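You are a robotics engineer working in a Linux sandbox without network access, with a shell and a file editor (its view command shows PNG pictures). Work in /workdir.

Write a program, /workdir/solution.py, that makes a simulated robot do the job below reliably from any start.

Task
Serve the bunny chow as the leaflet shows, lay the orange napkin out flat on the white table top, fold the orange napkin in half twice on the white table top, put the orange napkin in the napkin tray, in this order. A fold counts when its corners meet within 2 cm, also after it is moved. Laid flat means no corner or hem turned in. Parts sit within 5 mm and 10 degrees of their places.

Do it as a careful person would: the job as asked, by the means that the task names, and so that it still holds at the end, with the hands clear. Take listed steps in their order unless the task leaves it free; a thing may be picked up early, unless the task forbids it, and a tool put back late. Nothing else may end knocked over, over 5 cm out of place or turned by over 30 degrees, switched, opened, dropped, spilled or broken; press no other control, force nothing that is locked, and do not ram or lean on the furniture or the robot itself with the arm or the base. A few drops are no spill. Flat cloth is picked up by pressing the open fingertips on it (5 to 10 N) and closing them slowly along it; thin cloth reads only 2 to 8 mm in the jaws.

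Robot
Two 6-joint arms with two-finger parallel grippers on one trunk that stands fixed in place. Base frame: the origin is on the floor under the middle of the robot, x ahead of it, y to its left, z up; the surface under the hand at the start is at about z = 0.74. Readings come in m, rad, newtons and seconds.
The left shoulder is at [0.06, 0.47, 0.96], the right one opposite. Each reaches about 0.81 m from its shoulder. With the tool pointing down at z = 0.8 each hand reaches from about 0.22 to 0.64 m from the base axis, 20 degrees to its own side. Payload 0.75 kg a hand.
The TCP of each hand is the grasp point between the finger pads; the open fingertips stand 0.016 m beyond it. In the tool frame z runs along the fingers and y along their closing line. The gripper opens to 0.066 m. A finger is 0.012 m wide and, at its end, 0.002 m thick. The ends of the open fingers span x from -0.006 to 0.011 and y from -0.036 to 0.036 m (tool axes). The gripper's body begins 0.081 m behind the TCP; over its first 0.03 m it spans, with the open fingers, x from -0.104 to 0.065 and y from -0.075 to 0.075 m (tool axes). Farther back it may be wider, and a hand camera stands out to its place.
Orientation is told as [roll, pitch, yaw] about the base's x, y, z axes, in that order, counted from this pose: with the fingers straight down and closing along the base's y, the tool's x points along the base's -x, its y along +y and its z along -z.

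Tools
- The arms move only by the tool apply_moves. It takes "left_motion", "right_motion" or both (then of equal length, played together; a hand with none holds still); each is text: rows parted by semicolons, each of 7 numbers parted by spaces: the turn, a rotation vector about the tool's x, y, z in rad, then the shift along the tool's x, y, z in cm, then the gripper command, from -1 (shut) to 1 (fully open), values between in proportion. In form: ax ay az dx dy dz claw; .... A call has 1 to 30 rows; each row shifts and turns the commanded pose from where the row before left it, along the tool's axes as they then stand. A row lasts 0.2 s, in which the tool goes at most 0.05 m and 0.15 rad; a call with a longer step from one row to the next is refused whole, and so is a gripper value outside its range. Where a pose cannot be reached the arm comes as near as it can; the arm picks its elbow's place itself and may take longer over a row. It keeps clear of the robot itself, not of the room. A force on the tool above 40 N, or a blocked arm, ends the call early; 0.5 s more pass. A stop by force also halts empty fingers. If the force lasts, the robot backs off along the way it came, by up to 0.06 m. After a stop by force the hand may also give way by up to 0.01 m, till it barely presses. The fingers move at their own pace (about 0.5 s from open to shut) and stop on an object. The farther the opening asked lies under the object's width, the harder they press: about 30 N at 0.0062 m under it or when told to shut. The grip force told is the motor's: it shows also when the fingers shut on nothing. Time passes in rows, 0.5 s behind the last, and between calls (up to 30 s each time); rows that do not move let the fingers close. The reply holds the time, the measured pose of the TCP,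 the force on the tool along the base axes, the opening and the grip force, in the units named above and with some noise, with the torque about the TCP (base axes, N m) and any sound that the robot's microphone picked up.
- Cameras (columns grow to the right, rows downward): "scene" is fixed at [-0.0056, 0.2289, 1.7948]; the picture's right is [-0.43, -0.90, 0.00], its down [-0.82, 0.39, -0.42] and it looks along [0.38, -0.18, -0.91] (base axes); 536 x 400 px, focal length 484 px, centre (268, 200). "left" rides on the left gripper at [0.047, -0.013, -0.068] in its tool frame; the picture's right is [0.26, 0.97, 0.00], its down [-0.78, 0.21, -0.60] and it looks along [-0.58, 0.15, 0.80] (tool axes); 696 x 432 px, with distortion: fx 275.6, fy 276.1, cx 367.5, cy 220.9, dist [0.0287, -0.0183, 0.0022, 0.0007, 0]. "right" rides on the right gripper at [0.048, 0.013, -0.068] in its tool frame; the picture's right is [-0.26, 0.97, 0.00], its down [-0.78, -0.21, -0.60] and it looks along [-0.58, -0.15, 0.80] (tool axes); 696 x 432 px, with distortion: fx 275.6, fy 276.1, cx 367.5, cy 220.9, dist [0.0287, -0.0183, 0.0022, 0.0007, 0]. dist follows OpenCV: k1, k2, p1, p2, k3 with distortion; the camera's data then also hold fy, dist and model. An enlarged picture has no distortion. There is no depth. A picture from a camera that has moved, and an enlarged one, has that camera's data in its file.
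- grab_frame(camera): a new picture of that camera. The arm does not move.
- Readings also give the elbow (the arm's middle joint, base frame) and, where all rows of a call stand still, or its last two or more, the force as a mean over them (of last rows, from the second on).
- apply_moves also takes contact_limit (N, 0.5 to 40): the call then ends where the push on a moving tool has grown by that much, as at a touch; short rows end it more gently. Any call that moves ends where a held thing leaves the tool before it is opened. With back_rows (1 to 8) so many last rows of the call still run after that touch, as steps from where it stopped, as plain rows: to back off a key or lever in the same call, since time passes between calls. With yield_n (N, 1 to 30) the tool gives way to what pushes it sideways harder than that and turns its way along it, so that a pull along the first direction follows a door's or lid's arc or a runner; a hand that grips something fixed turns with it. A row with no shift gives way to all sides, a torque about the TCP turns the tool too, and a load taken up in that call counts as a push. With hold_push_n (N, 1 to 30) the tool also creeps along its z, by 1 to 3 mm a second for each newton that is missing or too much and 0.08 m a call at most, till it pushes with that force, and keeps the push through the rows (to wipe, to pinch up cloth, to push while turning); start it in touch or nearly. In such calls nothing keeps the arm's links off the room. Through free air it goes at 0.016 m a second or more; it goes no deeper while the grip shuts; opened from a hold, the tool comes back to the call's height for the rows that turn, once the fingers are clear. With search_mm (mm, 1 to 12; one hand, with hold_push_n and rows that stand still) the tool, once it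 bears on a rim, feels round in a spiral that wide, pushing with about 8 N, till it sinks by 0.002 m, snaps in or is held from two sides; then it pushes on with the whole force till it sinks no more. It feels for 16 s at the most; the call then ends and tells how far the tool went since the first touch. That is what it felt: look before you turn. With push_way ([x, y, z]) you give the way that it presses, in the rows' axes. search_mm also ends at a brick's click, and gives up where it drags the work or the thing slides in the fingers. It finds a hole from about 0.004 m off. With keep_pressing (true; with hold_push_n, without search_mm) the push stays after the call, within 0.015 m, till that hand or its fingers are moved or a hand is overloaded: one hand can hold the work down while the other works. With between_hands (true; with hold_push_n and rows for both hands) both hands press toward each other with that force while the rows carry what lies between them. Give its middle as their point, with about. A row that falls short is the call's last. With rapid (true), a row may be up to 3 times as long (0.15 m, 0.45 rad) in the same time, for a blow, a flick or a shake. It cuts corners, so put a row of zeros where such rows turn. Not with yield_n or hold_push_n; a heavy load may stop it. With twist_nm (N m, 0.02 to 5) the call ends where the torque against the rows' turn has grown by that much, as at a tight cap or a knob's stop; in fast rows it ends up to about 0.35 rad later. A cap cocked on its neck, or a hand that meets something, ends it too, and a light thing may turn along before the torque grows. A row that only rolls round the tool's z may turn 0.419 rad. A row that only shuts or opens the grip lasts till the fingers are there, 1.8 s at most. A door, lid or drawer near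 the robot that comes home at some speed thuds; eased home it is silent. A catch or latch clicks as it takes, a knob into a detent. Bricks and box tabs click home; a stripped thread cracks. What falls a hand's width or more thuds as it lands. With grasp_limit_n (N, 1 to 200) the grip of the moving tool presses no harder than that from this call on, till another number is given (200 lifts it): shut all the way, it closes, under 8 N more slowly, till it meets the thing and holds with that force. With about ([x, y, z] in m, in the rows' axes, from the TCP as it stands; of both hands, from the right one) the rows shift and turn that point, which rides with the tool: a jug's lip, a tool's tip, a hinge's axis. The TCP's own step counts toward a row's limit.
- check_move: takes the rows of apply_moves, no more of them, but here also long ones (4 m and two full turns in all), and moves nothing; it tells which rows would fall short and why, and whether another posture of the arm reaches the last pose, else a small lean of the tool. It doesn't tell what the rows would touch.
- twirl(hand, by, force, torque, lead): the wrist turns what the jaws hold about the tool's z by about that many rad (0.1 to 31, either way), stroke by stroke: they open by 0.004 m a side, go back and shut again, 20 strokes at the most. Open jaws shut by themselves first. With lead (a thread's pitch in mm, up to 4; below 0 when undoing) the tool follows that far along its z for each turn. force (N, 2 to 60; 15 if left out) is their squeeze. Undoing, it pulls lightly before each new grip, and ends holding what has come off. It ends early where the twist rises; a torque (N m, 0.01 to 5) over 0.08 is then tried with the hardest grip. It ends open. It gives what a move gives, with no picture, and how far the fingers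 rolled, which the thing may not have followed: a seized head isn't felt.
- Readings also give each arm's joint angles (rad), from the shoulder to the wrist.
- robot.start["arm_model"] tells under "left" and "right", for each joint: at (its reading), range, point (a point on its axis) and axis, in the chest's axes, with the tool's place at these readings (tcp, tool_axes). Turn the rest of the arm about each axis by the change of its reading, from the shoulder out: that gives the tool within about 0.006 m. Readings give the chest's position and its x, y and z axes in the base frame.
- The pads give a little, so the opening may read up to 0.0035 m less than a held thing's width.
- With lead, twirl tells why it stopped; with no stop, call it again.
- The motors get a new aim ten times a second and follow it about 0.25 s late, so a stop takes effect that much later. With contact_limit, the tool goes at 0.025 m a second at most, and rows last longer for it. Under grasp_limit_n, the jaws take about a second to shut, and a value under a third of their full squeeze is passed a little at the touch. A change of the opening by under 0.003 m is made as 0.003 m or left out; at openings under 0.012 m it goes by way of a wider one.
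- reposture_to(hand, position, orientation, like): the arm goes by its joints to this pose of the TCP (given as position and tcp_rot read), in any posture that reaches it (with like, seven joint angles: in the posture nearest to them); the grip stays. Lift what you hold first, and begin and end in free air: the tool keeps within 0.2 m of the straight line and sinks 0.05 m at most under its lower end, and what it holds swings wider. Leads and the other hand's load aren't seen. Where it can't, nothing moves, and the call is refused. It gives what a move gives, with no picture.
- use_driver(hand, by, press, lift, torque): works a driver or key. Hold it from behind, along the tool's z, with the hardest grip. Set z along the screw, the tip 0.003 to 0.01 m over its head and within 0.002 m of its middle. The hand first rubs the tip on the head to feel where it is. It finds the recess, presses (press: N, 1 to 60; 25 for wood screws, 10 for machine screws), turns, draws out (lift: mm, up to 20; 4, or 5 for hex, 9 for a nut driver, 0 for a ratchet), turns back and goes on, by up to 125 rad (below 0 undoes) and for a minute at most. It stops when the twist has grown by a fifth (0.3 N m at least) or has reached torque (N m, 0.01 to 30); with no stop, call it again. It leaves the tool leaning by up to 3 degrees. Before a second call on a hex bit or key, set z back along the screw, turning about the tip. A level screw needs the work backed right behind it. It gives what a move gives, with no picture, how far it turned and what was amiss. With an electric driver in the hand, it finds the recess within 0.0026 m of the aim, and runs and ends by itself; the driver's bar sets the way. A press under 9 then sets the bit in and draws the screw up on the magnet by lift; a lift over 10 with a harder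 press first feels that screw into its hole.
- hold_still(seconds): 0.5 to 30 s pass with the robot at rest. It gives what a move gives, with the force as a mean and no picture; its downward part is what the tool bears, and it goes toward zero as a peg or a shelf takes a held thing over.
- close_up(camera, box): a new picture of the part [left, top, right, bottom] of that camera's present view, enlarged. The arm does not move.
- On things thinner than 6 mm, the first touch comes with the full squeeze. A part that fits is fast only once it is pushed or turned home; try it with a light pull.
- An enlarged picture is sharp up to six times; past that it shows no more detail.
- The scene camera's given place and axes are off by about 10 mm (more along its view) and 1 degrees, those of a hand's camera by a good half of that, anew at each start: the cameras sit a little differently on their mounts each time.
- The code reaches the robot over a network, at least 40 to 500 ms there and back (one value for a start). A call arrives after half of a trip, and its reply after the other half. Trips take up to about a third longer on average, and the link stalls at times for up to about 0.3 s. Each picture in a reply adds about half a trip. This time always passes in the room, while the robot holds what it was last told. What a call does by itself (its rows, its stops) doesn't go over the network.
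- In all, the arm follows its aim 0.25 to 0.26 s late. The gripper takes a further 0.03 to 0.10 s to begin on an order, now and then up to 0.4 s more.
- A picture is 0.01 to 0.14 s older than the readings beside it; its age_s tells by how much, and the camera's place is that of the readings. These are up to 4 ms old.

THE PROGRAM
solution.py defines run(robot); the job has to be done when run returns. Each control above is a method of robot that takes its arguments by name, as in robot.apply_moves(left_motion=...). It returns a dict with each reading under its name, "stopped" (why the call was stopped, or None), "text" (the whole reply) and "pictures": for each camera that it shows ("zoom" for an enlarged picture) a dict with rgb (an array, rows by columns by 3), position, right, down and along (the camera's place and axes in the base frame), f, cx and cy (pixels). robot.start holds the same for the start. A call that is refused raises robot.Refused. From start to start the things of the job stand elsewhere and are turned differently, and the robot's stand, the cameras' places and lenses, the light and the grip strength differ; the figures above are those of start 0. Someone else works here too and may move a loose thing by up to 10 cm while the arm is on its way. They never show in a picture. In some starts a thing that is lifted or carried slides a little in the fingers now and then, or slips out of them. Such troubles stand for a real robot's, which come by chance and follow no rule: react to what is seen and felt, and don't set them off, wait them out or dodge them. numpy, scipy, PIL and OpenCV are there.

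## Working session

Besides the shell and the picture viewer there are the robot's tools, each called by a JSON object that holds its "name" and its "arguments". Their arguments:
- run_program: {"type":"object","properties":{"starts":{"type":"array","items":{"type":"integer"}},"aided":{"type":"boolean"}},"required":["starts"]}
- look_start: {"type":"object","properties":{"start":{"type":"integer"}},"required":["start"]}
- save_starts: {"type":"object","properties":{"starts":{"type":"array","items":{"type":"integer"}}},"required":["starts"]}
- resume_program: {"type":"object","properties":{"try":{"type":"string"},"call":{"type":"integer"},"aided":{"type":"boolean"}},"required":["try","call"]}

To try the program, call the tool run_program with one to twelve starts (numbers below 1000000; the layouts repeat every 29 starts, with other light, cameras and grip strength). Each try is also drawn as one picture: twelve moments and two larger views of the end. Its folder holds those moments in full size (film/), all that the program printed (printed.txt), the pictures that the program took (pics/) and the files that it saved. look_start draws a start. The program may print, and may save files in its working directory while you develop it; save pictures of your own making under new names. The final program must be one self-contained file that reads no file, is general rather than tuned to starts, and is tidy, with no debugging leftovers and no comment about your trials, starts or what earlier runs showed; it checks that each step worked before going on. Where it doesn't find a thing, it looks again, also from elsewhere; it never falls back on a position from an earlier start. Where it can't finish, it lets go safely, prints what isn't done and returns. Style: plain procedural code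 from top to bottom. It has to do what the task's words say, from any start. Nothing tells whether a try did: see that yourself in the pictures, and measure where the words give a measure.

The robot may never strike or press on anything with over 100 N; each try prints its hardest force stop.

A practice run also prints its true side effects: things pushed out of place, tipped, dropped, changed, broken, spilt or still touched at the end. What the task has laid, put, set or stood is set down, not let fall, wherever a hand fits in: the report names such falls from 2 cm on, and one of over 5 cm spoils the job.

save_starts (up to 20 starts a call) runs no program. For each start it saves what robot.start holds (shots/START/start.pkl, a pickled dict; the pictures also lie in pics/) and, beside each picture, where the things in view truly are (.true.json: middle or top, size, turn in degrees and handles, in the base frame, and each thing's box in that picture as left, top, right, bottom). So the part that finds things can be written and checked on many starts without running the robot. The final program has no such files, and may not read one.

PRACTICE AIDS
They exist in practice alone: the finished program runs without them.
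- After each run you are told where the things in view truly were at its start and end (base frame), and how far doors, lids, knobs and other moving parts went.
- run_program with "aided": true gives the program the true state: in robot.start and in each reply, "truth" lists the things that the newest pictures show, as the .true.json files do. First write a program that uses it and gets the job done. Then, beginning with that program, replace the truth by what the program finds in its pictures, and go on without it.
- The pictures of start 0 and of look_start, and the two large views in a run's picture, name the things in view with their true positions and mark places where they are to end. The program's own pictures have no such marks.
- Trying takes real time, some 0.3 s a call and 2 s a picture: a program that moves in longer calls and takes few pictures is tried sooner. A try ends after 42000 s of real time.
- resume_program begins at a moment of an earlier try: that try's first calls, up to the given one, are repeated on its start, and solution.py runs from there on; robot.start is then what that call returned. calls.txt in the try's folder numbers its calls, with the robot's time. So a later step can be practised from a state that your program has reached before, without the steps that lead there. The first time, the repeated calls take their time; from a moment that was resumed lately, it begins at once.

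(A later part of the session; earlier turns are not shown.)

```bash
cd /workdir && wc -l src/*.py && cat build.sh && cat src/p1_arms.py src/p2_sight.py
```

```text
   285 src/p1_arms.py
   447 src/p2_sight.py
   165 src/p3_survey.py
   125 src/p4_room.py
   457 src/p5_serve.py
    73 src/p6_board.py
   301 src/p7_napkin.py
   180 src/p8_fold.py
    73 src/p9_run.py
  2106 total
#!/bin/bash
# build.sh [experiment files]: concatenates the sources into solution.py; with none, the final program
cd /workdir
if [ -n "$1" ]; then cat src/p*.py dev_hooks.py "$@" > solution.py; else cat src/p*.py | grep -v '#D$' > solution.py; fi
cat src/p*.py | grep -v '#D$' > lib.py; python3 -m py_compile solution.py lib.py
"""Serve the bunny chow, spread the napkin, fold it twice and put it in its tray.

Lengths are in metres, angles in radians.  A pose of a hand is
[x, y, z, roll, pitch, yaw], with x, y, z the point between its fingertips.
"""
import cv2
import numpy as np
from scipy import ndimage
from scipy.optimize import least_squares
from scipy.spatial.transform import Rotation

HANDS = ("left", "right")
SIDE = {"left": 1.0, "right": -1.0}
TABLE = 0.74
OPENING = 0.066
TIP = np.array([0.0035, 0.0, 0.016])
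DOWN = np.diag([-1.0, 1.0, -1.0])
FLANGE = np.array([[0.0, 0.0, 1.0], [0.0, 1.0, 0.0], [-1.0, 0.0, 0.0]])
UPPER_ARM, ELBOW_BEND, FOREARM, WRIST = np.hypot(0.3, 0.06), np.arctan2(0.06, 0.3), 0.3, 0.2
JOINT_LOW = np.array([-2.9, -1.7, 0.2, -2.0, 0.22, -2.9])
JOINT_HIGH = np.array([2.9, 1.15, 2.95, 2.0, 2.1, 2.9])
# A first guess of how far each joint trails its command when it runs backward and forward.
TRAIL = np.array([[-0.002, -0.015, -0.008, -0.002, -0.005, -0.002], [0.002, 0.0, 0.0, 0.002, 0.0, 0.002]])

JOB = {}     # the robot, its last reply and the steps that are done
ARM = {}     # for each hand: its calibration and what it was last told
PLACE = {}   # for each thing: [x, y, yaw], as last seen
LEVEL = {}   # for each thing that is not on the table top itself: the height of its underside


# ---------------------------------------------------------------- geometry

def turn(axis, angle):
    """Rotation matrices about the x (0), y (1) or z (2) axis."""
    angle = np.asarray(angle, float)
    i, j = (axis + 1) % 3, (axis + 2) % 3
    m = np.zeros(angle.shape + (3, 3))
    m[..., axis, axis] = 1.0
    m[..., i, i] = m[..., j, j] = np.cos(angle)
    m[..., j, i] = np.sin(angle)
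    m[..., i, j] = -np.sin(angle)
    return m


def spin(vector):
    return Rotation.from_rotvec(vector).as_matrix()


def spin_of(matrix):
    return Rotation.from_matrix(matrix).as_rotvec()


def wrap(angle, period=2 * np.pi):
    return (angle + period / 2) % period - period / 2


def length(v):
    return np.linalg.norm(v, axis=-1)


def unit(v):
    return v / np.maximum(length(v), 1e-9)[..., None]


def heading(v):
    return np.arctan2(v[..., 1], v[..., 0])


def way(angle):
    return np.stack([np.cos(angle), np.sin(angle)], -1)


def at_height(xy, z):
    xy = np.asarray(xy, float)[..., :2]
    return np.concatenate([xy, np.broadcast_to(z, xy.shape[:-1])[..., None]], -1)


def attitude(pose):
    """The tool's axes (as columns) at these poses."""
    return turn(2, pose[..., 5]) @ turn(1, pose[..., 4]) @ turn(0, pose[..., 3]) @ DOWN


def make_pose(hand, point, axes):
    """The pose with this point and these axes, its yaw on the turn the wrist can take."""
    pose = np.r_[point, Rotation.from_matrix(axes @ DOWN).as_euler("xyz")]
    outward = bearing(hand, point)
    pose[5] = outward + wrap(pose[5] - outward)
    return pose


def raised(pose, by):
    return pose + np.array([0, 0, by, 0, 0, 0])


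def other(hand):
    return "right" if hand == "left" else "left"


# ---------------------------------------------------------------- arms

def bearing(hand, point):
    return heading(np.asarray(point)[..., :2] - ARM[hand]["shoulder"][:2])


def forward(hand, q):
    """TCP and tool axes for these joint angles."""
    waist = turn(2, q[..., 0])
    upper = waist @ turn(1, q[..., 1] + ELBOW_BEND)
    fore = waist @ turn(1, q[..., 1] + q[..., 2] - np.pi / 2)
    axes = fore @ turn(0, q[..., 3]) @ turn(1, q[..., 4]) @ turn(0, q[..., 5]) @ FLANGE
    tcp = UPPER_ARM * upper[..., 2] + FOREARM * fore[..., 0] + WRIST * axes[..., 2]
    return ARM[hand]["shoulder"] + tcp, axes


def inverse(hand, tcp, axes, longest=UPPER_ARM + FOREARM - 1e-4):
    """Joint angles, elbow up; a pose beyond reach gives the arm stretched towards it."""
    w = tcp - WRIST * axes[..., 2] - ARM[hand]["shoulder"]
    span = np.minimum(length(w), longest)
    rise = np.arctan2(length(w[..., :2]), w[..., 2])
    upper = rise - np.arccos((UPPER_ARM ** 2 + span ** 2 - FOREARM ** 2) / (2 * UPPER_ARM * span))
    fore = np.arctan2(UPPER_ARM * np.cos(upper) - span * np.cos(rise),
                      span * np.sin(rise) - UPPER_ARM * np.sin(upper))
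    m = np.swapaxes(turn(2, heading(w)) @ turn(1, fore), -1, -2) @ axes @ FLANGE.T
    return np.stack([heading(w), upper - ELBOW_BEND, fore - upper + ELBOW_BEND + np.pi / 2,
                     np.arctan2(m[..., 1, 0], -m[..., 2, 0]), np.arccos(np.clip(m[..., 0, 0], -1, 1)),
                     np.arctan2(m[..., 0, 1], m[..., 0, 2])], -1)


def joints_for(hand, pose):
    """The joint readings at which the fingertips truly are at this pose."""
    fault, axes = ARM[hand]["fault"], attitude(pose)
    return inverse(hand, pose[..., :3] - axes @ TIP - fault[6:9], axes, 0.602) - fault[:6]


def true_tool(hand, q, fault):
    """True TCP and axes at these readings.  A fault holds the six joint offsets,
    the shift of the arm's foot, and the shift and turn of the hand's camera."""
    tcp, axes = forward(hand, q + fault[:6])
    return tcp + fault[6:9], axes


def reachable(hand, pose):
    q = joints_for(hand, pose)
    bend = q[..., 2] + ARM[hand]["fault"][2]
    return ((q > JOINT_LOW) & (q < JOINT_HIGH)).all(-1) & (bend > 0.46)


def read_tool(hand, reply):
    angles = np.r_[0.0, 0.0, 0.0, reply[hand + "_tcp_rot"]]
    return np.array(reply[hand + "_position"], float), attitude(angles)


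def read_joints(hand):
    return inverse(hand, *read_tool(hand, JOB["reply"]))


def where(hand):
    """The pose at which the fingertips are now."""
    tcp, axes = true_tool(hand, read_joints(hand), ARM[hand]["fault"])
    return make_pose(hand, tcp + axes @ TIP, axes)


def gap(hand):
    return JOB["reply"][hand + "_finger_gap"]


def begin(robot):
    for state in (JOB, ARM, PLACE, LEVEL):
        state.clear()
    JOB.update(robot=robot, reply=robot.start, done=[])
    for hand in HANDS:
        tcp, axes = read_tool(hand, robot.start)
        picture = robot.start["pictures"][hand]
        shoulder = np.add(robot.start["chest position"], robot.start["arm_model"][hand]["point"][1])
        ARM[hand] = dict(shoulder=shoulder, fault=np.zeros(15), lead=np.zeros(6), trail=TRAIL.copy(), aim=(tcp, axes),
                         opening=gap(hand), white=None, drifted=True,
                         mount=(axes.T @ (picture["position"] - tcp), axes.T @ camera_axes(picture)))
        ARM[hand]["goal"] = where(hand)


def learn_trail(hand, commands, before):
    """Note how far the joints that ran in this move trail their commands."""
    q = read_joints(hand)
    last_step = commands[-1] - commands[max(len(commands) - 4, 0)]
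    for trail, sign in zip(ARM[hand]["trail"], (-1, 1)):
        ran = (sign * (q - before) > 0.008) & (sign * last_step > 0.003)
        trail += 0.35 * np.clip(commands[-1] - q - trail, -0.015, 0.015) * ran


def play(paths, **options):
    """Run rows of [pose, opening] for one or both hands.  True if nothing stopped them."""
    count = max(len(path) for path in paths.values())
    for first in range(0, count, 30):
        motions, commands = {}, {}
        for hand, path in paths.items():
            arm = ARM[hand]
            part = np.asarray(path)[np.minimum(np.arange(first, min(first + 30, count)), len(path) - 1)]
            commands[hand] = np.vstack([inverse(hand, *arm["aim"]), joints_for(hand, part[:, :6]) + arm["lead"]])
            aims = [arm["aim"], *zip(*forward(hand, commands[hand][1:]))]
            rows = [np.r_[spin_of(a.T @ b), a.T @ (q - p) * 100, np.clip(2 * opening / OPENING - 1, -1, 1)]
                    for (p, a), (q, b), opening in zip(aims, aims[1:], part[:, 6])]
            motions[hand + "_motion"] = ";".join(" ".join("%.5f" % v for v in row) for row in rows)
            arm.update(aim=aims[-1], goal=part[-1, :6], opening=part[-1, 6])
        before = {hand: read_joints(hand) for hand in paths}
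        reply = JOB["reply"] = JOB["robot"].apply_moves(**motions, **options)
        for hand in paths:
            if reply["stopped"] or "hold_push_n" in options or any(key.startswith(hand + " hand") for key in reply):
                ARM[hand].update(aim=read_tool(hand, reply), goal=where(hand), lead=np.zeros(6), drifted=True)
            else:
                learn_trail(hand, commands[hand], before[hand])
        if reply["stopped"]:
            return False
    return True


def line(start, end, count, opening):
    """Rows from one pose to another that set off and arrive gently."""
    s = np.arange(1, count + 1) / count
    s = 0.5 * s + 0.25 * (1 - np.cos(np.pi * s))
    return np.c_[start + s[:, None] * (end - start), np.full(count, opening)]


def glide(routes, pace=0.03, opening=None, fine=False, **options):
    """Take the hands together through their lists of poses, by pace per row.
    A fine move keeps the lead that was learnt against the joints' friction."""
    routes = {hand: np.vstack([ARM[hand]["goal"], route]) for hand, route in routes.items()}
    paths = {hand: [] for hand in routes}
    for leg in range(max(len(route) for route in routes.values()) - 1):
        ends = {hand: route[np.minimum([leg, leg + 1], len(route) - 1)] for hand, route in routes.items()}
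        count = max(max(length(b[:3] - a[:3]) / pace, length(b[3:] - a[3:]) / min(0.1, 5 * pace))
                    for a, b in ends.values())
        for hand, (a, b) in ends.items():
            width = ARM[hand]["opening"] if opening is None else opening
            paths[hand].extend(line(a, b, int(count) + 1, width))
    if not fine:
        for hand in routes:
            ARM[hand]["lead"] = np.zeros(6)
    return play(paths, **options)


def creep(poses, pace=0.008):
    """A short, exact move: the command runs ahead of each joint by as much as that joint will trail it."""
    for hand, pose in poses.items():
        arm, q = ARM[hand], read_joints(hand)
        to_go, lag = joints_for(hand, pose) - q, inverse(hand, *arm["aim"]) - q
        back, forth = 0.7 * arm["trail"] + 0.3 * arm["trail"].mean(0)
        lead = np.where(to_go > 0.0015, np.maximum(lag, forth), np.where(to_go < -0.0015, np.minimum(lag, back), lag))
        arm["lead"] = np.clip(lead, -0.06, 0.06)
    return glide(poses, pace, fine=True)


def trim(hands, within, tries=3):
    """Correct these hands sideways, at the height they have got to."""
    for _ in range(tries):
        misses = {hand: where(hand) - ARM[hand]["goal"] for hand in hands}
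        astray = {hand: raised(ARM[hand]["goal"], miss[2]) for hand, miss in misses.items()
                  if length(miss[:2]) > within or length(wrap(miss[3:])) > 0.02}
        if not astray:
            return
        creep(astray)


def renew_aim(hand):
    """After a touch the commanded pose is known only roughly: set it anew, in free air."""
    arm = ARM[hand]
    if arm["drifted"]:
        tcp, axes = arm["aim"]
        try:
            JOB["reply"] = JOB["robot"].reposture_to(
                hand=hand, position=tcp.tolist(), like=JOB["reply"][hand + "_joint angles"],
                orientation=Rotation.from_matrix(axes @ DOWN).as_euler("xyz").tolist())
            arm["drifted"] = False
        except JOB["robot"].Refused:
            pass


def set_opening(hands, opening, rows=1, **options):
    """Move the fingers to this opening in so many rows, with the hands still."""
    steps = np.arange(1, rows + 1) / rows
    return play({hand: [np.r_[ARM[hand]["goal"], gap(hand) + s * (opening - gap(hand))] for s in steps]
                 for hand in hands}, **options)


def rest_pose(hand):
    return np.array([0.3, 0.46 * SIDE[hand], 1.0, 0.0, 0.0, 0.0])


# ---------------------------------------------------------------- pictures

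def camera_axes(picture):
    u, _, v = np.linalg.svd(np.array([picture["right"], picture["down"], picture["along"]], float).T)
    return u @ v


def camera_at(hand, tcp, axes, fault):
    """Place and axes of a hand's camera when its tool is here."""
    offset, mounted = ARM[hand]["mount"]
    return tcp + axes @ (offset + fault[9:12]), axes @ spin(fault[12:15]) @ mounted


def project(view, points):
    local = (points - view["eye"]) @ view["axes"]
    return local[..., :2] / np.maximum(local[..., 2:], 1e-4) * view["focal"] + view["centre"]


def sample(image, pixels, outside=np.nan):
    pixels = np.clip(pixels, -9, 9999).astype(np.float32)
    return cv2.remap(image, pixels[..., 0], pixels[..., 1], cv2.INTER_LINEAR, borderValue=(outside,) * 3)


def finger_points(opening, sign, back):
    """The four corners of a finger's cross-section, so far behind its end (tool frame)."""
    inner, outer = opening / 2 + 0.092 * back, opening / 2 + 0.0017 + 0.407 * back
    near, far, z = 0.0085 + 0.204 * back, -0.0014 - 0.352 * back, TIP[2] - back
    return np.array([[near, sign * outer, z], [near, sign * inner, z], [far, sign * inner, z], [far, sign * outer, z]])


def place_view(view):
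    """Work out where a picture was taken from, and which part of it the fingers leave free."""
    hand, fault = view["hand"], ARM[view["hand"]]["fault"]
    tcp, axes = true_tool(hand, view["joints"], fault)
    view["eye"], view["axes"] = camera_at(hand, tcp, axes, fault)
    view["tool"] = (tcp + axes @ TIP, axes)
    free = view["inside"].copy()
    for sign in (-1, 1):
        wedge = np.vstack([finger_points(view["gap"], sign, back) for back in (0.0, 0.07)])
        root = np.vstack([finger_points(view["gap"], sign, back) for back in (0.033, 0.07)])
        root = np.vstack([root, finger_points(view["gap"] + 0.03, sign, 0.047), finger_points(view["gap"] + 0.05, sign, 0.06)])
        for points in (wedge, root):
            outline = cv2.convexHull(np.clip(project(view, tcp + points @ axes.T), -3000, 3000).astype(np.int32))
            cv2.fillConvexPoly(free, outline, 0)
    view["free"] = cv2.erode(free, np.ones((7, 7), np.uint8)) > 0
    return view


def table_colour(rgb, cast):
    """The colour of the white table in this picture; cast is its hue, if that is known."""
    pixels = cv2.blur(rgb, (5, 5))[::4, ::4].reshape(-1, 3) + 1.0
    if cast is not None:
        grey = np.ptp(np.log(pixels / cast), axis=1) < 0.07
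        grey &= pixels[:, 1] > 0.5 * cast[1]
        if grey.mean() < 0.1:
            return cast
        pixels = pixels[grey]
    colour = np.median(pixels[pixels[:, 2] >= np.percentile(pixels[:, 2], 75)], 0)
    return colour if cast is None else cast / cast[1] * colour[1]


def make_view(hand, picture):
< truncated lines 366-490 >
...               (0.097, -0.0394), (0.0515, -0.0394), (0.0515, -0.049), (-0.0177, -0.049)])
# The leaflet's steps in their order: each part's place on the board and the height of its underside.
SEATS = {"loaf": (-0.064, 0.0, 0.009), "plug": (-0.064, 0.0, 0.06), "chutney": (0.076, 0.05, 0.009),
         "carrot": (0.012, 0.05, 0.009), "raita": (0.044, -0.004, 0.009), "spoon": (0.0397, -0.056, 0.009)}
DISHES = ("chutney", "carrot", "raita")
# Half length, half width, corner radius and height.
SIZE = {"board": (0.112, 0.083, 0.01, BOARD_TOP), "tray": (0.1025, 0.1025, 0.012, 0.028),
        "loaf": (0.029, 0.038, 0.004, 0.06), "plug": (0.02, 0.028, 0.005, 0.024),
        "spoon": (0.0555, 0.015, 0.012, 0.012), "heap": (0.07, 0.07, 0.07, 0.06),
        **{dish: (0.0222, 0.0222, 0.0222, 0.032) for dish in DISHES}}
FOOTPRINT = {name: rounded(*size[:3]) for name, size in SIZE.items()}
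PERIOD = {"board": np.pi, "tray": np.pi / 2, "loaf": np.pi, "plug": np.pi, "spoon": 2 * np.pi}
CAVITY = rounded(0.022, 0.03, 0.0001)
HANDLE = np.array([(-0.0555, -1.0), (-0.02, -1.0), (0.018, -0.8), (0.018, 0.8), (-0.02, 1.0), (-0.0555, 1.0)])
BOWL = circle(1.0) * [0.0205, 0.015]
# Convex bodies, each as (loop, height) rings.
BODIES = {"board": [[(FOOTPRINT["board"], 0.0), (FOOTPRINT["board"], BOARD_TOP)]],
          "tray": [[(FOOTPRINT["tray"] * 0.976, 0.001), (FOOTPRINT["tray"], 0.026)]],
          "loaf": [[(FOOTPRINT["loaf"], 0.0), (FOOTPRINT["loaf"], 0.06)]],
          "plug": [[(rounded(0.02 - inset, 0.028 - inset, 0.005 - inset), z)
                    for inset, z in ((0.002, 0.001), (0.0, 0.005), (0.0, 0.019), (0.002, 0.023))]],
          "spoon": [[(HANDLE * [1, 0.0058 * np.sin(a)], 0.006 - 0.0058 * np.cos(a)) for a in np.arange(1, 6) * np.pi / 6],
                    [(BOWL * 0.75 + [0.035, 0], 0.001), (BOWL + [0.035, 0], 0.009)]],
          **{dish: [[(circle(0.019), 0.0), (FOOTPRINT[dish], 0.031)]] for dish in DISHES}}
ANY_WAY = (np.nan,) * 3
FILLING = {"chutney": (-2.5, 3, 0), "carrot": (-1, 5, 0), "raita": (2, -4, 6)}


def edges_of(name, eye, bread=ANY_WAY):
    """The edges of a thing that show from this eye, in the thing's frame (origin under its middle)."""
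    outlines = [silhouette(eye, *rings) for rings in BODIES[name]]
    if name == "board":
        hollows = [rounded(0.0302, 0.0392, 0.0001, SEATS["loaf"][:2]), SPOON_SLOT] + [circle(0.0202, SEATS[d][:2]) for d in DISHES]
        return np.vstack([edge_points(outlines[0], (-4, 0, 0), 0.004)]
                         + [edge_points(at_height(loop, BOARD_TOP), (-10, 0, 0), 0.004) for loop in hollows])
    if name == "tray":
        return edge_points(outlines[0], (0, 0, 7), 0.005)
    if name == "loaf":
        return np.vstack([edge_points(outlines[0], bread, 0.003), edge_points(at_height(CAVITY, 0.06), (-3, 2, 0), 0.002)])
    if name == "plug":
        return edge_points(outlines[0], bread, 0.002)
    if name == "spoon":
        rows = [edge_points(loop, (0, 2, 6), 0.002) for loop in outlines]
        return np.vstack([mine[depth_in(as_seen(eye, theirs), as_seen(eye, mine)) < -0.001] for mine, theirs in zip(rows, outlines[::-1])])
    mouth = at_height(circle(0.0194), 0.0315)
    filling = edge_points(at_height(circle(0.0184), 0.023), FILLING[name], 0.002)
    rim = at_height(circle(0.0225), 0.0315) if name == "carrot" else at_height(circle(0.021), 0.0325)
    return np.vstack([filling[depth_in(as_seen(eye, mouth), as_seen(eye, filling)) > 0.001],
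                      edge_points(mouth, (-5, 0, 0), 0.002), edge_points(rim, (4, 0, 0), 0.002)])


# ---------------------------------------------------------------- fitting shapes to pictures

def find_edges(view, tone, points, directions, contrasts, reach):
    """Search across each expected edge.  Gives the pixel found, the edge's normal and its strength."""
    pixels = project(view, points)
    along = unit(project(view, points + 0.001 * directions) - pixels)
    normal = np.c_[-along[:, 1], along[:, 0]]
    steps = np.arange(-reach - 1.5, reach + 1.6, 0.5)
    probes = pixels[:, None] + normal[:, None] * steps[:, None]
    profile = sum(sample(tone, probes + side * along[:, None]) for side in (-1.2, 0.0, 1.2)) / 3
    drop, steps = profile[:, :-4] - profile[:, 4:], steps[2:-2]
    drop = np.where(np.isnan(contrasts[:, :1]), length(drop * [3, 5, 7]), (drop * contrasts[:, None]).sum(-1))
    visible = ~np.isnan(drop[:, len(steps) // 2])
    drop = np.nan_to_num(drop)
    peak = (drop[:, 1:-1] >= drop[:, :-2]) & (drop[:, 1:-1] >= drop[:, 2:])
    best = (peak * np.sqrt(np.clip(drop[:, 1:-1], 0, 2)) * (1 - 0.5 * (steps[1:-1] / reach) ** 2)).argmax(1) + 1
    before, top, after = (drop[np.arange(len(best)), best + k] for k in (-1, 0, 1))
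    offset = steps[best] + np.clip(0.25 * (before - after) / np.minimum(before - 2 * top + after, -1e-6), -0.5, 0.5)
    strength = np.where((top > 0.25) & (top >= before) & (top >= after), np.minimum(top, 1.0), 0.0)
    return pixels + normal * offset[:, None], normal, strength * visible, visible


def fit_shape(view, shape, origin, axes, spread, reaches=(8, 4, 2, 2), free=None):
    """Shift and turn a shape (a function of the eye, giving edge rows) onto a picture.
    The spread says how far it may go along and about its own axes.  Gives its origin and axes,
    the share of its visible edges that were met, their number, and the fit's information."""
    tone = np.where((view["free"] if free is None else free)[..., None], view["tone"], np.nan).astype(np.float32)
    prior, moved = np.diag(1 / np.square(spread)), np.zeros(6)
    for reach in reaches:
        edges = shape(axes.T @ (view["eye"] - origin))
        found, normal, strength, visible = find_edges(view, tone, origin + edges[:, :3] @ axes.T,
                                                    edges[:, 3:6] @ axes.T, edges[:, 6:], reach)
        for _ in range(4):
            points = origin + edges[:, :3] @ axes.T
            local = (points - view["eye"]) @ view["axes"]
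            depth = np.maximum(local[:, 2:], 0.01)
            pull = normal * view["focal"] / depth
            pull = np.c_[pull, -(pull * local[:, :2] / depth).sum(1)] @ view["axes"].T @ axes
            jacobian = np.c_[pull, np.cross(edges[:, :3], pull)]
            miss = ((found - project(view, points)) * normal).sum(1) * visible
            scale = max(0.5, reach / 4)
            weight = strength / (1 + (miss / scale) ** 2) / scale ** 2 / 4
            information = jacobian.T @ (jacobian * weight[:, None])
            step = np.linalg.solve(information + prior, jacobian.T @ (weight * miss) - prior @ moved)
            origin, axes, moved = origin + axes @ step[:3], axes @ spin(step[3:]), moved + step
    met = int(((strength > 0) & (np.abs(miss) < 1.0)).sum())
    return dict(origin=origin, axes=axes, share=met / max(visible.sum(), 1), met=met, information=information)


def fit_thing(view, name, origin, axes, spread, **options):
    bread = (0, 0, 10) if origin[2] < TABLE + 0.005 else (8, 0, 0) if origin[2] > TABLE + 0.04 else ANY_WAY
    return fit_shape(view, lambda eye: edges_of(name, eye, bread), origin, axes, spread, **options)


def lying_at(place):
    return at_height(place, TABLE), turn(2, place[2])


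def laid(loop, place):
    """A loop, given in a thing's frame, on the table's plan."""
    return place[:2] + np.asarray(loop) @ turn(2, place[2])[:2, :2].T


def outline(name):
    return at_height(laid(FOOTPRINT[name], PLACE[name]), TABLE)


def place_of(fit):
    return np.r_[fit["origin"][:2], heading(fit["axes"][:, 0])]


# For each thing, its patch of colour: stuff, height, loops, the stuff around it (or any other) and that margin's width.
PATCH = {"board": ("dark wood", BOARD_TOP, [FOOTPRINT["board"]], "table", 0.025),
         "tray": ("pale wood", 0.02, [FOOTPRINT["tray"]], "table", 0.025),
         "loaf": ("orange", 0.058, [CAVITY * 0.95], "bread", 0.007),
         "plug": ("bread", 0.018, [FOOTPRINT["plug"]], None, 0.016),
         "spoon": ("pale wood", 0.007, [HANDLE * [1, 0.0055], BOWL + [0.035, 0]], None, 0.01),
         "chutney": ("chutney", 0.027, [circle(0.017)], None, 0.014),
         "carrot": ("orange", 0.027, [circle(0.017)], None, 0.014),
         "raita": ("raita", 0.027, [circle(0.017)], None, 0.014)}


def spot(views, name, low, high, level=0.0, avoid=()):
    """The place in this area where the pictures look most like the thing, and a score up to 1."""
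    stuff, z, loops, around, width = PATCH[name]
    step = 0.004 if name in ("board", "tray") else 0.002
    half = int((length(FOOTPRINT[name]).max() + width) / step) + 1
    points = at_height(grid(np.asarray(low) - half * step, np.asarray(high) + half * step, step), TABLE + level + z)
    inner = from_above(views, [likeness(view, stuff) for view in views], points)
    outer = from_above(views, [likeness(view, around) for view in views], points) if around else 1 - inner
    inner, outer = np.nan_to_num(inner, nan=0.3), np.nan_to_num(outer, nan=0.5)
    middles = points[half:-half, half:-half]
    allowed = np.all([distance_to(thing, middles)[0] > 0.008 for thing in avoid], axis=0)
    best = (np.r_[np.add(low, high) / 2, 0.0], 0.0)
    for yaw in np.arange(0, PERIOD.get(name, 0.1), 0.1):
        mask = np.zeros((2 * half + 1,) * 2, np.uint8)
        for loop in loops:
            cv2.fillConvexPoly(mask, np.round((laid(loop, np.r_[0, 0, yaw])[:, ::-1] / step + half) * 16).astype(np.int32), 1, shift=4)
        away = cv2.distanceTransform(1 - mask, cv2.DIST_L2, 3) * step
        score = allowed * 1.0
        for image, kernel in ((inner, mask), (outer, (away > step) & (away < width))):
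            score = score * cv2.matchTemplate(image, (kernel / kernel.sum()).astype(np.float32), cv2.TM_CCORR)
        if score.max() > best[1]:
            best = (np.r_[middles[np.unravel_index(score.argmax(), score.shape)][:2], yaw], float(score.max()))
    return best


def without(view, bodies):
    """The free part of a picture, less these (name, origin, axes) bodies."""
    free = view["free"].astype(np.uint8)
    for name, origin, axes in bodies:
        for rings in BODIES[name]:
            points = origin + np.vstack([at_height(loop, z) for loop, z in rings]) @ axes.T
            outline = cv2.convexHull(np.clip(project(view, points), -3000, 3000).astype(np.int32))
            cv2.fillConvexPoly(free, outline, 0)
            cv2.polylines(free, [outline], True, 0, 9)
    return free > 0


def body_of(name):
    origin, axes = lying_at(PLACE[name])
    return name, origin + [0, 0, LEVEL.get(name, 0.0)], axes


def measure(view, name, reach, held=(), tilt=0.008):
    """Find a thing within this reach of its last place and fit its edges.  Gives the fit, if it is sound."""
    places, level = [PLACE[name]], LEVEL.get(name, 0.0)
    if reach:
        others = [thing for thing in PLACE if thing in PATCH and thing != name and name != "board" and not (level and thing in ("board", "loaf"))]
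        guess, score = spot([view], name, PLACE[name][:2] - reach, PLACE[name][:2] + reach, level, others)
        guess[2] = PLACE[name][2] + wrap(guess[2] - PLACE[name][2], PERIOD.get(name, 1e-9))
        places += [guess] * (score > 0.2)
    on_top = [body_of(part) for part in on_board() if name == "board" or (name, part) == ("loaf", "plug")]
    free = without(view, [*held, *on_top])
    spread = [0.01, 0.01, 0.002 + tilt / 30, tilt, tilt, 0.1 if name in PERIOD else 0.001]
    fit = max((fit_thing(view, name, at_height(place, TABLE + level), turn(2, place[2]), spread, reaches=(14, 8, 4, 2, 2), free=free)
               for place in places), key=lambda fit: fit["met"])
    if fit["share"] < 0.5 or fit["met"] * fit["share"] < (30 if name in ("board", "tray") else 18):
        return None
    settle(name, place_of(fit))
    return fit


def on_board():
    return [part for part in LEVEL if LEVEL[part] > 0]


def settle(name, place):
    """Note a thing's place; the parts on the board go with the board."""
    place = np.r_[place[:2], PLACE[name][2] + wrap(place[2] - PLACE[name][2])]
    if name == "board":
        for part in on_board():
            PLACE[part] = np.r_[laid(own_frame(PLACE[name], PLACE[part]), place), PLACE[part][2] + place[2] - PLACE[name][2]]
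    PLACE[name] = place


def own_frame(place, points):
    return (points[..., :2] - place[:2]) @ turn(2, place[2])[:2, :2]


def distance_to(name, points):
    """How far these points lie beside a thing, and how far above it."""
    half_x, half_y, radius, height = SIZE[name]
    beyond = np.abs(own_frame(PLACE[name], points)) - [half_x - radius, half_y - radius]
    beside = length(np.maximum(beyond, 0)) + np.minimum(beyond.max(-1), 0) - radius
    return beside, points[..., 2] - TABLE - LEVEL.get(name, 0.0) - height


# The leaflet leans back from its lower edge, whose middle and direction are its place.
LEAFLET_HALF, LEAFLET_HEIGHT, LEAFLET_SLOPE = 0.21, 0.265, 0.45


def before_leaflet(points):
    return LEAFLET_SLOPE * (points[..., 2] - TABLE) - own_frame(PLACE["leaflet"], points)[..., 0]


def behind_leaflet(eye, points):
    if "leaflet" not in PLACE:
        return np.zeros(points.shape[:-1], bool)
    ahead, beyond = before_leaflet(eye), np.minimum(before_leaflet(points), 0)
    crossing = eye + (points - eye) * (ahead / (ahead - beyond + 1e-9))[..., None]
    return (beyond < 0) & (np.abs(own_frame(PLACE["leaflet"], crossing)[..., 1]) < LEAFLET_HALF + 0.015)


def find_leaflet(views):
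    """Its lower edge shows as the nearest thin dark line of its length on the table."""
    step, best = 0.0015, (0.0, None)
    points = at_height(grid((0.42, -0.7), (0.85, 0.6), step), TABLE + 0.002)
    valleys = []
    for view in views:
        light = cv2.GaussianBlur(sample(np.where(view["free"], view["hue"][..., 0], np.nan), project(view, points)), (5, 3), 0)
        beside = np.minimum(light[:-6], light[6:])
        valleys.append((beside - light[3:-3]) * (beside > -0.6))
    valleys, points = np.array(valleys), points[3:-3]
    seen = (~np.isnan(valleys)).sum(0)
    line_like = np.nan_to_num(np.clip(valleys / 0.08, -0.3, 1)).sum(0) / np.maximum(seen, 1)
    line_like = ndimage.maximum_filter1d(line_like, 3, axis=0).astype(np.float32)
    span = int(2 * LEAFLET_HALF / step)
    for yaw in np.arange(-0.3, 0.3, 0.008):
        shear = np.array([[1, 0, 0], [-np.tan(yaw), 1, np.tan(yaw) * points.shape[1] / 2]])
        straight = cv2.warpAffine(line_like, shear, line_like.shape[::-1], flags=cv2.WARP_INVERSE_MAP | cv2.INTER_LINEAR)
        score = cv2.blur(straight, (span, 1), borderType=cv2.BORDER_CONSTANT)
        score = score - 0.5 * (cv2.blur(straight, (span + 80, 1), borderType=cv2.BORDER_CONSTANT) * (span + 80) - score * span) / 80
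        row, column = np.unravel_index(score.argmax(), score.shape)
        if score.max() > best[0]:
            x, y = points[row, column, :2]
            best = (float(score.max()), np.array([x - np.tan(yaw) * (column - points.shape[1] / 2) * step - 0.003, y, yaw]))
    return best[1], best[0]
```

```bash
cd /workdir && cat src/p7_napkin.py
```

```text
# ---------------------------------------------------------------- seeing the napkin

def cloth_map(views, middle, radius, step):
    """A grid of points on the table, and how much each looks like the napkin; NaN where it is not seen."""
    points = at_height(grid(middle - radius, middle + radius, step), TABLE + 0.002)
    like = from_above(views, [likeness(view, "cloth") for view in views], points)
    for name in ("board", "tray"):
        like[distance_to(name, points)[0] < 0.004] = 0.0
    return points[..., :2], like


def find_corners(views, middle, radius, step=0.002):
    """Square corners of the cloth that lie flat on the table, as rows of [x, y, the way inward, score]."""
    half = int(0.04 / step)
    points, like = cloth_map(views, middle, radius + half * step, step)
    like, points = np.nan_to_num(like, nan=0.5), points[half:-half, half:-half]
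    offsets, angles, scores = grid((-half * step,) * 2, ((half + 0.5) * step,) * 2, step), np.arange(0, 2 * np.pi, 0.08), []
    for angle in angles:
        u, v = offsets @ way(angle - np.pi / 4), offsets @ way(angle + np.pi / 4)
        zones = [(like, (np.minimum(u, v) > 0.001) & (np.maximum(u, v) < 0.009))]
        for across, along in ((u, v), (v, u)):
            zones += [(image, (np.abs(across - side) < 0.002) & (np.abs(along - 0.018) < 0.018)) for image, side in ((like, 0.003), (1 - like, -0.003))]
        scores.append(np.prod([cv2.matchTemplate(image, (zone / zone.sum()).astype(np.float32), cv2.TM_CCORR) for image, zone in zones], 0))
    best, inward = np.max(scores, 0), angles[np.argmax(scores, 0)]
    peaks = (best == ndimage.maximum_filter(best, half)) & (best > 0.3)
    return np.c_[points[peaks], inward[peaks], best[peaks]][np.argsort(-best[peaks])]


def see_napkin():
    """Look down on the napkin until all of its outline has been seen.  Gives the pictures, or None."""
    for shift in (None, 0.03, -0.04):
        if shift or JOB["cloth"] is None:
            for hand in HANDS:
                travel(hand, overview_poses(hand, (shift or 0.0) * SIDE[hand])[0])
            JOB["cloth"] = find_cloth(overview(HANDS, shift or 0.0), (0.15, -0.4), (0.8, 0.7))
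        if JOB["cloth"] is None:
            continue
        middle = (JOB["cloth"].min(0) + JOB["cloth"].max(0)) / 2
        views, targets = [], [middle + [0.06, -0.03], middle + [-0.06, 0.0]]
        while targets and len(views) < 5:
            views.append(look_at("left", targets.pop(), 0.35))
            JOB["cloth"] = find_cloth(views, middle - 0.3, middle + 0.3, 0.002)
            if JOB["cloth"] is not None and not targets:
                around = JOB["cloth"] + 0.012 * unit(JOB["cloth"] - JOB["cloth"].mean(0))
                hidden = np.isnan(from_above(views, [likeness(view, "table") for view in views], at_height(around[None], TABLE))[0])
                targets = [around[hidden][hidden.sum() // 2]] if hidden.sum() > 2 else []
        if JOB["cloth"] is not None:
            return views
    return None


DIAGONAL = 0.416


def cloth_box():
    """The middle and the turn of the smallest rectangle around the napkin."""
    middle, _, degrees = cv2.minAreaRect((JOB["cloth"] * 1000).astype(np.float32))
    return np.r_[np.array(middle) / 1000, wrap(np.radians(degrees), np.pi / 2)]


def cloth_share():
    """The share of its full area that the napkin covers."""
    return cv2.contourArea((JOB["cloth"] * 1000).astype(np.float32)) / (1000 * NAPKIN) ** 2


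def spread_corners(views):
    """The corners of the spread napkin: far left, near left, near right, far right.
    For one that is turned in, the middle of the fold stands in with a score of 0."""
    box = cloth_box()
    found, corners = find_corners(views, box[:2], 0.24), []
    for outward in box[2] + np.pi / 4 + np.arange(4) * np.pi / 2:
        out, aside = own_frame(np.r_[box[:2], outward], JOB["cloth"]).T
        tip = JOB["cloth"][out.argmax()]
        near = found[(length(found[:, :2] - tip) < 0.016) & (np.abs(wrap(found[:, 2] - outward - np.pi)) < 0.5)]
        corners.append(near[0] if len(near) else np.r_[JOB["cloth"][(out - 0.25 * np.abs(aside)).argmax()], outward + np.pi, 0.0])
    return np.array(corners)


def blunt_corners():
    """Where the napkin's outline juts out, as rows like those of find_corners: a corner may be turned in there."""
    hull = cv2.approxPolyDP(cv2.convexHull((JOB["cloth"] * 1000).astype(np.float32)), 11, True)[:, 0] / 1000
    inward = unit(np.roll(hull, 1, 0) - hull) + unit(np.roll(hull, -1, 0) - hull)
    return np.c_[hull, heading(inward), 0.1 * length(inward)][length(inward) > 0.7]


def corner_pair(views):
    """Two corners that seem to be the ends of the far hem, by hand, or None."""
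    if cloth_share() > 0.6:
        return dict(zip(HANDS, spread_corners(views)[[0, 3]]))
    found = find_corners(views, JOB["cloth"].mean(0), 0.24)[:8]
    found = np.vstack([found, *(corner for corner in blunt_corners() if (length(found[:, :2] - corner[:2]) > 0.03).all())])
    print('   found', found.round(2).tolist())  #D
    pairs = [(a[3] + b[3] + 6 * min(length(a[:2] - b[:2]), 0.24) + a[1] - b[1] + 5 * (a[0] + b[0]), i, j)
             for i, a in enumerate(found) for j, b in enumerate(found) if a[1] > b[1] and 0.13 < length(a[:2] - b[:2]) < NAPKIN + 0.02]
    return dict(zip(HANDS, found[list(max(pairs)[1:])])) if pairs else None


# ---------------------------------------------------------------- handling the napkin

PINCH = 0.036
LEAN = -0.45


def cloth_pose(hand, point, height, yaw, opening=0.0, lean=0.0):
    """The pose nearest to this lean that reaches this point with this yaw, and its cost.  For a pinch, the fingertips are level."""
    angles = combinations(np.arange(-0.9, 0.91, 0.075) if opening < PINCH / 2 else [0.0], np.arange(-0.9, 0.91, 0.075), [yaw])
    poses = unwound(hand, np.c_[np.tile(at_height(point, TABLE + height), (len(angles), 1)), angles])
    cost = awkwardness(hand, poses, np.full(len(poses), opening), ["heap"]) + (angles[:, :2] - [0, lean]) ** 2 @ [4 + 800 * opening, 4]
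    return poses[cost.argmin()], cost.min()


def holds(hands):
    return all(gap(hand) > 0.001 for hand in hands)


def pinch(poses, opening=PINCH, force=7.0):
    """Press the open fingertips on the cloth and close them slowly along it.  True if all hands hold it."""
    glide({hand: raised(pose, 0.04) for hand, pose in poses.items()}, pace=0.015, opening=opening, grasp_limit_n=200)
    lower(poses, [0.022, 0.01, 0.003])
    press(poses, force, 0.012)
    print('   touch', [(((where(h) - poses[h]) * 1e3).round(1)[:3], round(push_felt(h), 1)) for h in poses], end='')  #D
    set_opening(poses, 0.013, int(opening / 0.008) + 1)
    for _ in range(4):
        set_opening(poses, 0.0)
        if all(JOB["reply"][hand + "_grasp_force"] > 15 for hand in poses):
            break
    print(' gap', [gap(h) for h in poses])  #D
    return holds(poses)


def lift_off(hands, height=0.07):
    glide({hand: raised(where(hand), height) for hand in hands}, pace=0.015)
    for hand in hands:
        renew_aim(hand)


def smooth_down(poses, shift=(0.0, 0.0)):
    """Set the pinched cloth down, and stroke the pinch flat with the fingers, which open as the hands go on by this shift."""
    lower(poses, [0.014, 0.003])
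    press(poses, 4.0, 0.012)
    steps = np.linspace(0.3, 1, 8)[:, None]
    play({hand: np.r_[ARM[hand]["goal"], 0.0] + steps * np.r_[shift, 0, 0, 0, 0, PINCH + 0.01] for hand in poses})
    lift_off(poses)


def hover(poses):
    """Bring the open hands over these poses; a hand that has none goes out of the way."""
    for hand in HANDS:
        if hand not in poses:
            park(hand)
    for hand in sorted(poses, key=lambda hand: abs(ARM[hand]["goal"][1])):
        travel(hand, raised(backed(poses[hand], 0.06), 0.02), OPENING, skip=["heap"])


def closer_corner(hand, corner):
    """A corner as this hand's own camera shows it; the corner as given if only cloth is seen there, else None."""
    view = look(hand)
    found = find_corners([view], corner[:2], 0.02)
    if len(found) and found[0, 3] > 0.45 and abs(wrap(found[0, 2] - corner[2])) < 0.5:
        print('   corner', hand, (found[0] - corner).round(3))  #D
        return found[0]
    like = np.nan_to_num(cloth_map([view], corner[:2] + 0.03 * way(corner[2]), 0.01, 0.002)[1], nan=1.0).mean()
    print('   no corner', hand, like, found[:1])  #D
    return corner if like > 0.5 else None


def corner_pose(hand, corner):
    """The pose and cost of a pinch at this corner whose ridge runs about along the hem to the other hand."""
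    hem, side = corner[2] + SIDE[hand] * np.pi / 4, corner[2] - SIDE[hand] * np.pi / 4
    plans = []
    for twist in np.arange(-0.6, 0.61, 0.15):
        inset = np.array([0.013, 0.005]) + PINCH / 2 * np.abs([np.sin(twist), np.cos(twist)])
        pose, cost = cloth_pose(hand, corner[:2] + inset @ way(np.array([hem, side])), 0.0, hem + twist, PINCH, LEAN)
        plans.append((pose, cost + 4 * abs(twist)))
    return min(plans, key=lambda plan: plan[1])


def slide(route, opening=0.0):
    """Press the fingertips on the cloth at the first of these poses and slide it along the table through the others."""
    hover(route[0])
    glide({hand: raised(pose, 0.04) for hand, pose in route[0].items()}, pace=0.015, opening=opening)
    lower(route[0], [0.022, 0.012, 0.004])
    for poses in route[1:]:
        press(poses, 4.0, 0.012)
        glide({hand: raised(pose, 0.003) for hand, pose in poses.items()}, pace=0.01, fine=True)
    lift_off(route[0])


def stroke(start, shift):
    """Draw this point of the cloth along the table, with the hand that reaches it best."""
    plans = []
    for hand in HANDS:
        yaw = bearing(hand, start + shift / 2)
        (first, first_cost), (last, last_cost) = (cloth_pose(hand, point, 0.0, yaw) for point in (start, start + shift))
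        plans.append((first_cost + last_cost, hand, first, last))
    cost, hand, first, last = min(plans, key=lambda plan: plan[0])
    print('   stroke', hand, round(cost, 1), first[:2], shift)  #D
    if cost < 100:
        slide([{hand: first}, {hand: last}])


def outward_stroke(hand, corner, inward, pull):
    """The first and last pose of a fingertip that draws this corner outward, from as near to it as the hand reaches."""
    plans = []
    for inset, twist in combinations([0.016, 0.04, 0.07, 0.1], [-0.8, 0.0, 0.8]):
        last, cost = cloth_pose(hand, corner + (inset - pull) * inward, 0.0, bearing(hand, corner) + twist)
        first = last + np.r_[pull * inward, 0, 0, 0, 0]
        plans.append((cost + strain(hand, first) + 150 * inset, first, last))
    print('   pull', hand, round(min(p[0] for p in plans), 1), round(pull, 3))  #D
    return min(plans, key=lambda plan: plan[0])[1:]


def tighten(corners):
    """Draw the ridges out of the spread napkin: two fingertips pull the ends of its slacker diagonal apart."""
    ends = min(corners[[0, 2]], corners[[1, 3]], key=lambda ends: length(ends[0, :2] - ends[1, :2]) - 0.012 * (ends[:, 3].min() == 0))
    across = ends[1, :2] - ends[0, :2]
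    pull = np.clip((DIAGONAL - length(across)) / 2 + 0.004, 0.006, 0.028)
    strokes = {hand: outward_stroke(hand, end[:2], SIDE[hand] * unit(across), pull) for hand, end in zip(HANDS, ends)}
    slide([{hand: strokes[hand][step] for hand in HANDS} for step in (0, 1)])


def pair_poses(place, span, ahead, height, opening=0.0):
    """Both hands, leaning outward, at the ends of a line that runs across this place, so far ahead of it."""
    return {hand: cloth_pose(hand, laid([ahead, SIDE[hand] * span / 2], place), height, place[2] - SIDE[hand] * np.pi / 2, opening, LEAN)[0]
            for hand in HANDS}


def glide_pair(route, pace=0.015):
    glide({hand: [poses[hand] for poses in route] for hand in HANDS}, pace)


def hands_span():
    return length(where("left")[:2] - where("right")[:2])


def stretch(place, span, ahead, height):
    """Part the hands until the cloth between them holds them back.  Gives the span at which it is just taut."""
    for span in np.arange(span + 0.01, 0.33, 0.01):
        creep(pair_poses(place, span, ahead, height))
        if span - hands_span() > 0.004 or not holds(HANDS):
            break
    return hands_span() - 0.004


def hang_and_lay():
    """Lift the napkin by the two corners in hand, let it hang free and draw it down onto its place."""
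    place, span = np.r_[JOB["spot"], 0.0], min(0.22, hands_span())
    glide_pair([{hand: raised(where(hand), 0.04) for hand in HANDS}, pair_poses(place, span, -0.11, 0.31)], 0.02)
    span = stretch(place, span, -0.11, 0.31)
    print('   span', span, [gap(h) for h in HANDS]); nap()  #D
    glide_pair([pair_poses(place, span, ahead, height)
                for ahead, height in ((-0.163, 0.29), (-0.078, 0.188), (0.022, 0.104), (0.128, 0.05))], 0.02)
    glide_pair([pair_poses(place, span, 0.122, 0.02)], 0.01)
    nap()  #D
    smooth_down(pair_poses(place, span, 0.122, 0.0, PINCH / 3), (0.023, 0.0))
    JOB["cloth"] = JOB["spot"] + circle(0.1)


def take_corners(corners):
    """Pinch these corners, each with its hand.  True if both are held."""
    hover({hand: corner_pose(hand, corners[hand])[0] for hand in HANDS})
    seen = {hand: closer_corner(hand, corners[hand]) for hand in HANDS}
    if any(corner is None for corner in seen.values()):
        return False
    poses = {hand: corner_pose(hand, seen[hand])[0] for hand in HANDS}
    print('   take', poses)  #D
    if pinch(poses):
        return True
    smooth_down(poses)
    return False


def lay_flat():
    """Spread the napkin on its place.  Gives its corners once it is seen to lie flat, else None."""
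    pulls = lifts = 0
    while lifts < 4:
        views = see_napkin()
        if views is None:
            return None
        corners, share = spread_corners(views), cloth_share()
        slack = DIAGONAL - length(corners[:2, :2] - corners[2:, :2]).min()
        nap('LAY share %.3f slack %.0f %s' % (share, slack * 1e3, corners[:, 3].round(2))); topmap('lay', views, cloth_box()[:2], marks=corners[:, :2])  #D
        if corners[:, 3].min() > 0 and share > 0.935 - 0.007 * pulls and slack < 0.01 + 0.002 * pulls:
            return corners
        if share > 0.8 and pulls < 4:
            pulls += 1
            tighten(corners)
            continue
        pair, pulls, lifts = corner_pair(views), 0, lifts + 1
        if pair is None:
            return None
        print('   pair', [pair[h].round(3) for h in HANDS])  #D
        hand = max(HANDS, key=lambda hand: corner_pose(hand, pair[hand])[1])
        if corner_pose(hand, pair[hand])[1] > 3:
            start = pair[hand][:2] + 0.02 * way(pair[hand][2])
            stroke(start, np.clip(JOB["spot"] + [0.05, SIDE[hand] * 0.12] - start, -0.08, 0.08))
        elif take_corners(pair):
            hang_and_lay()
    return None
```

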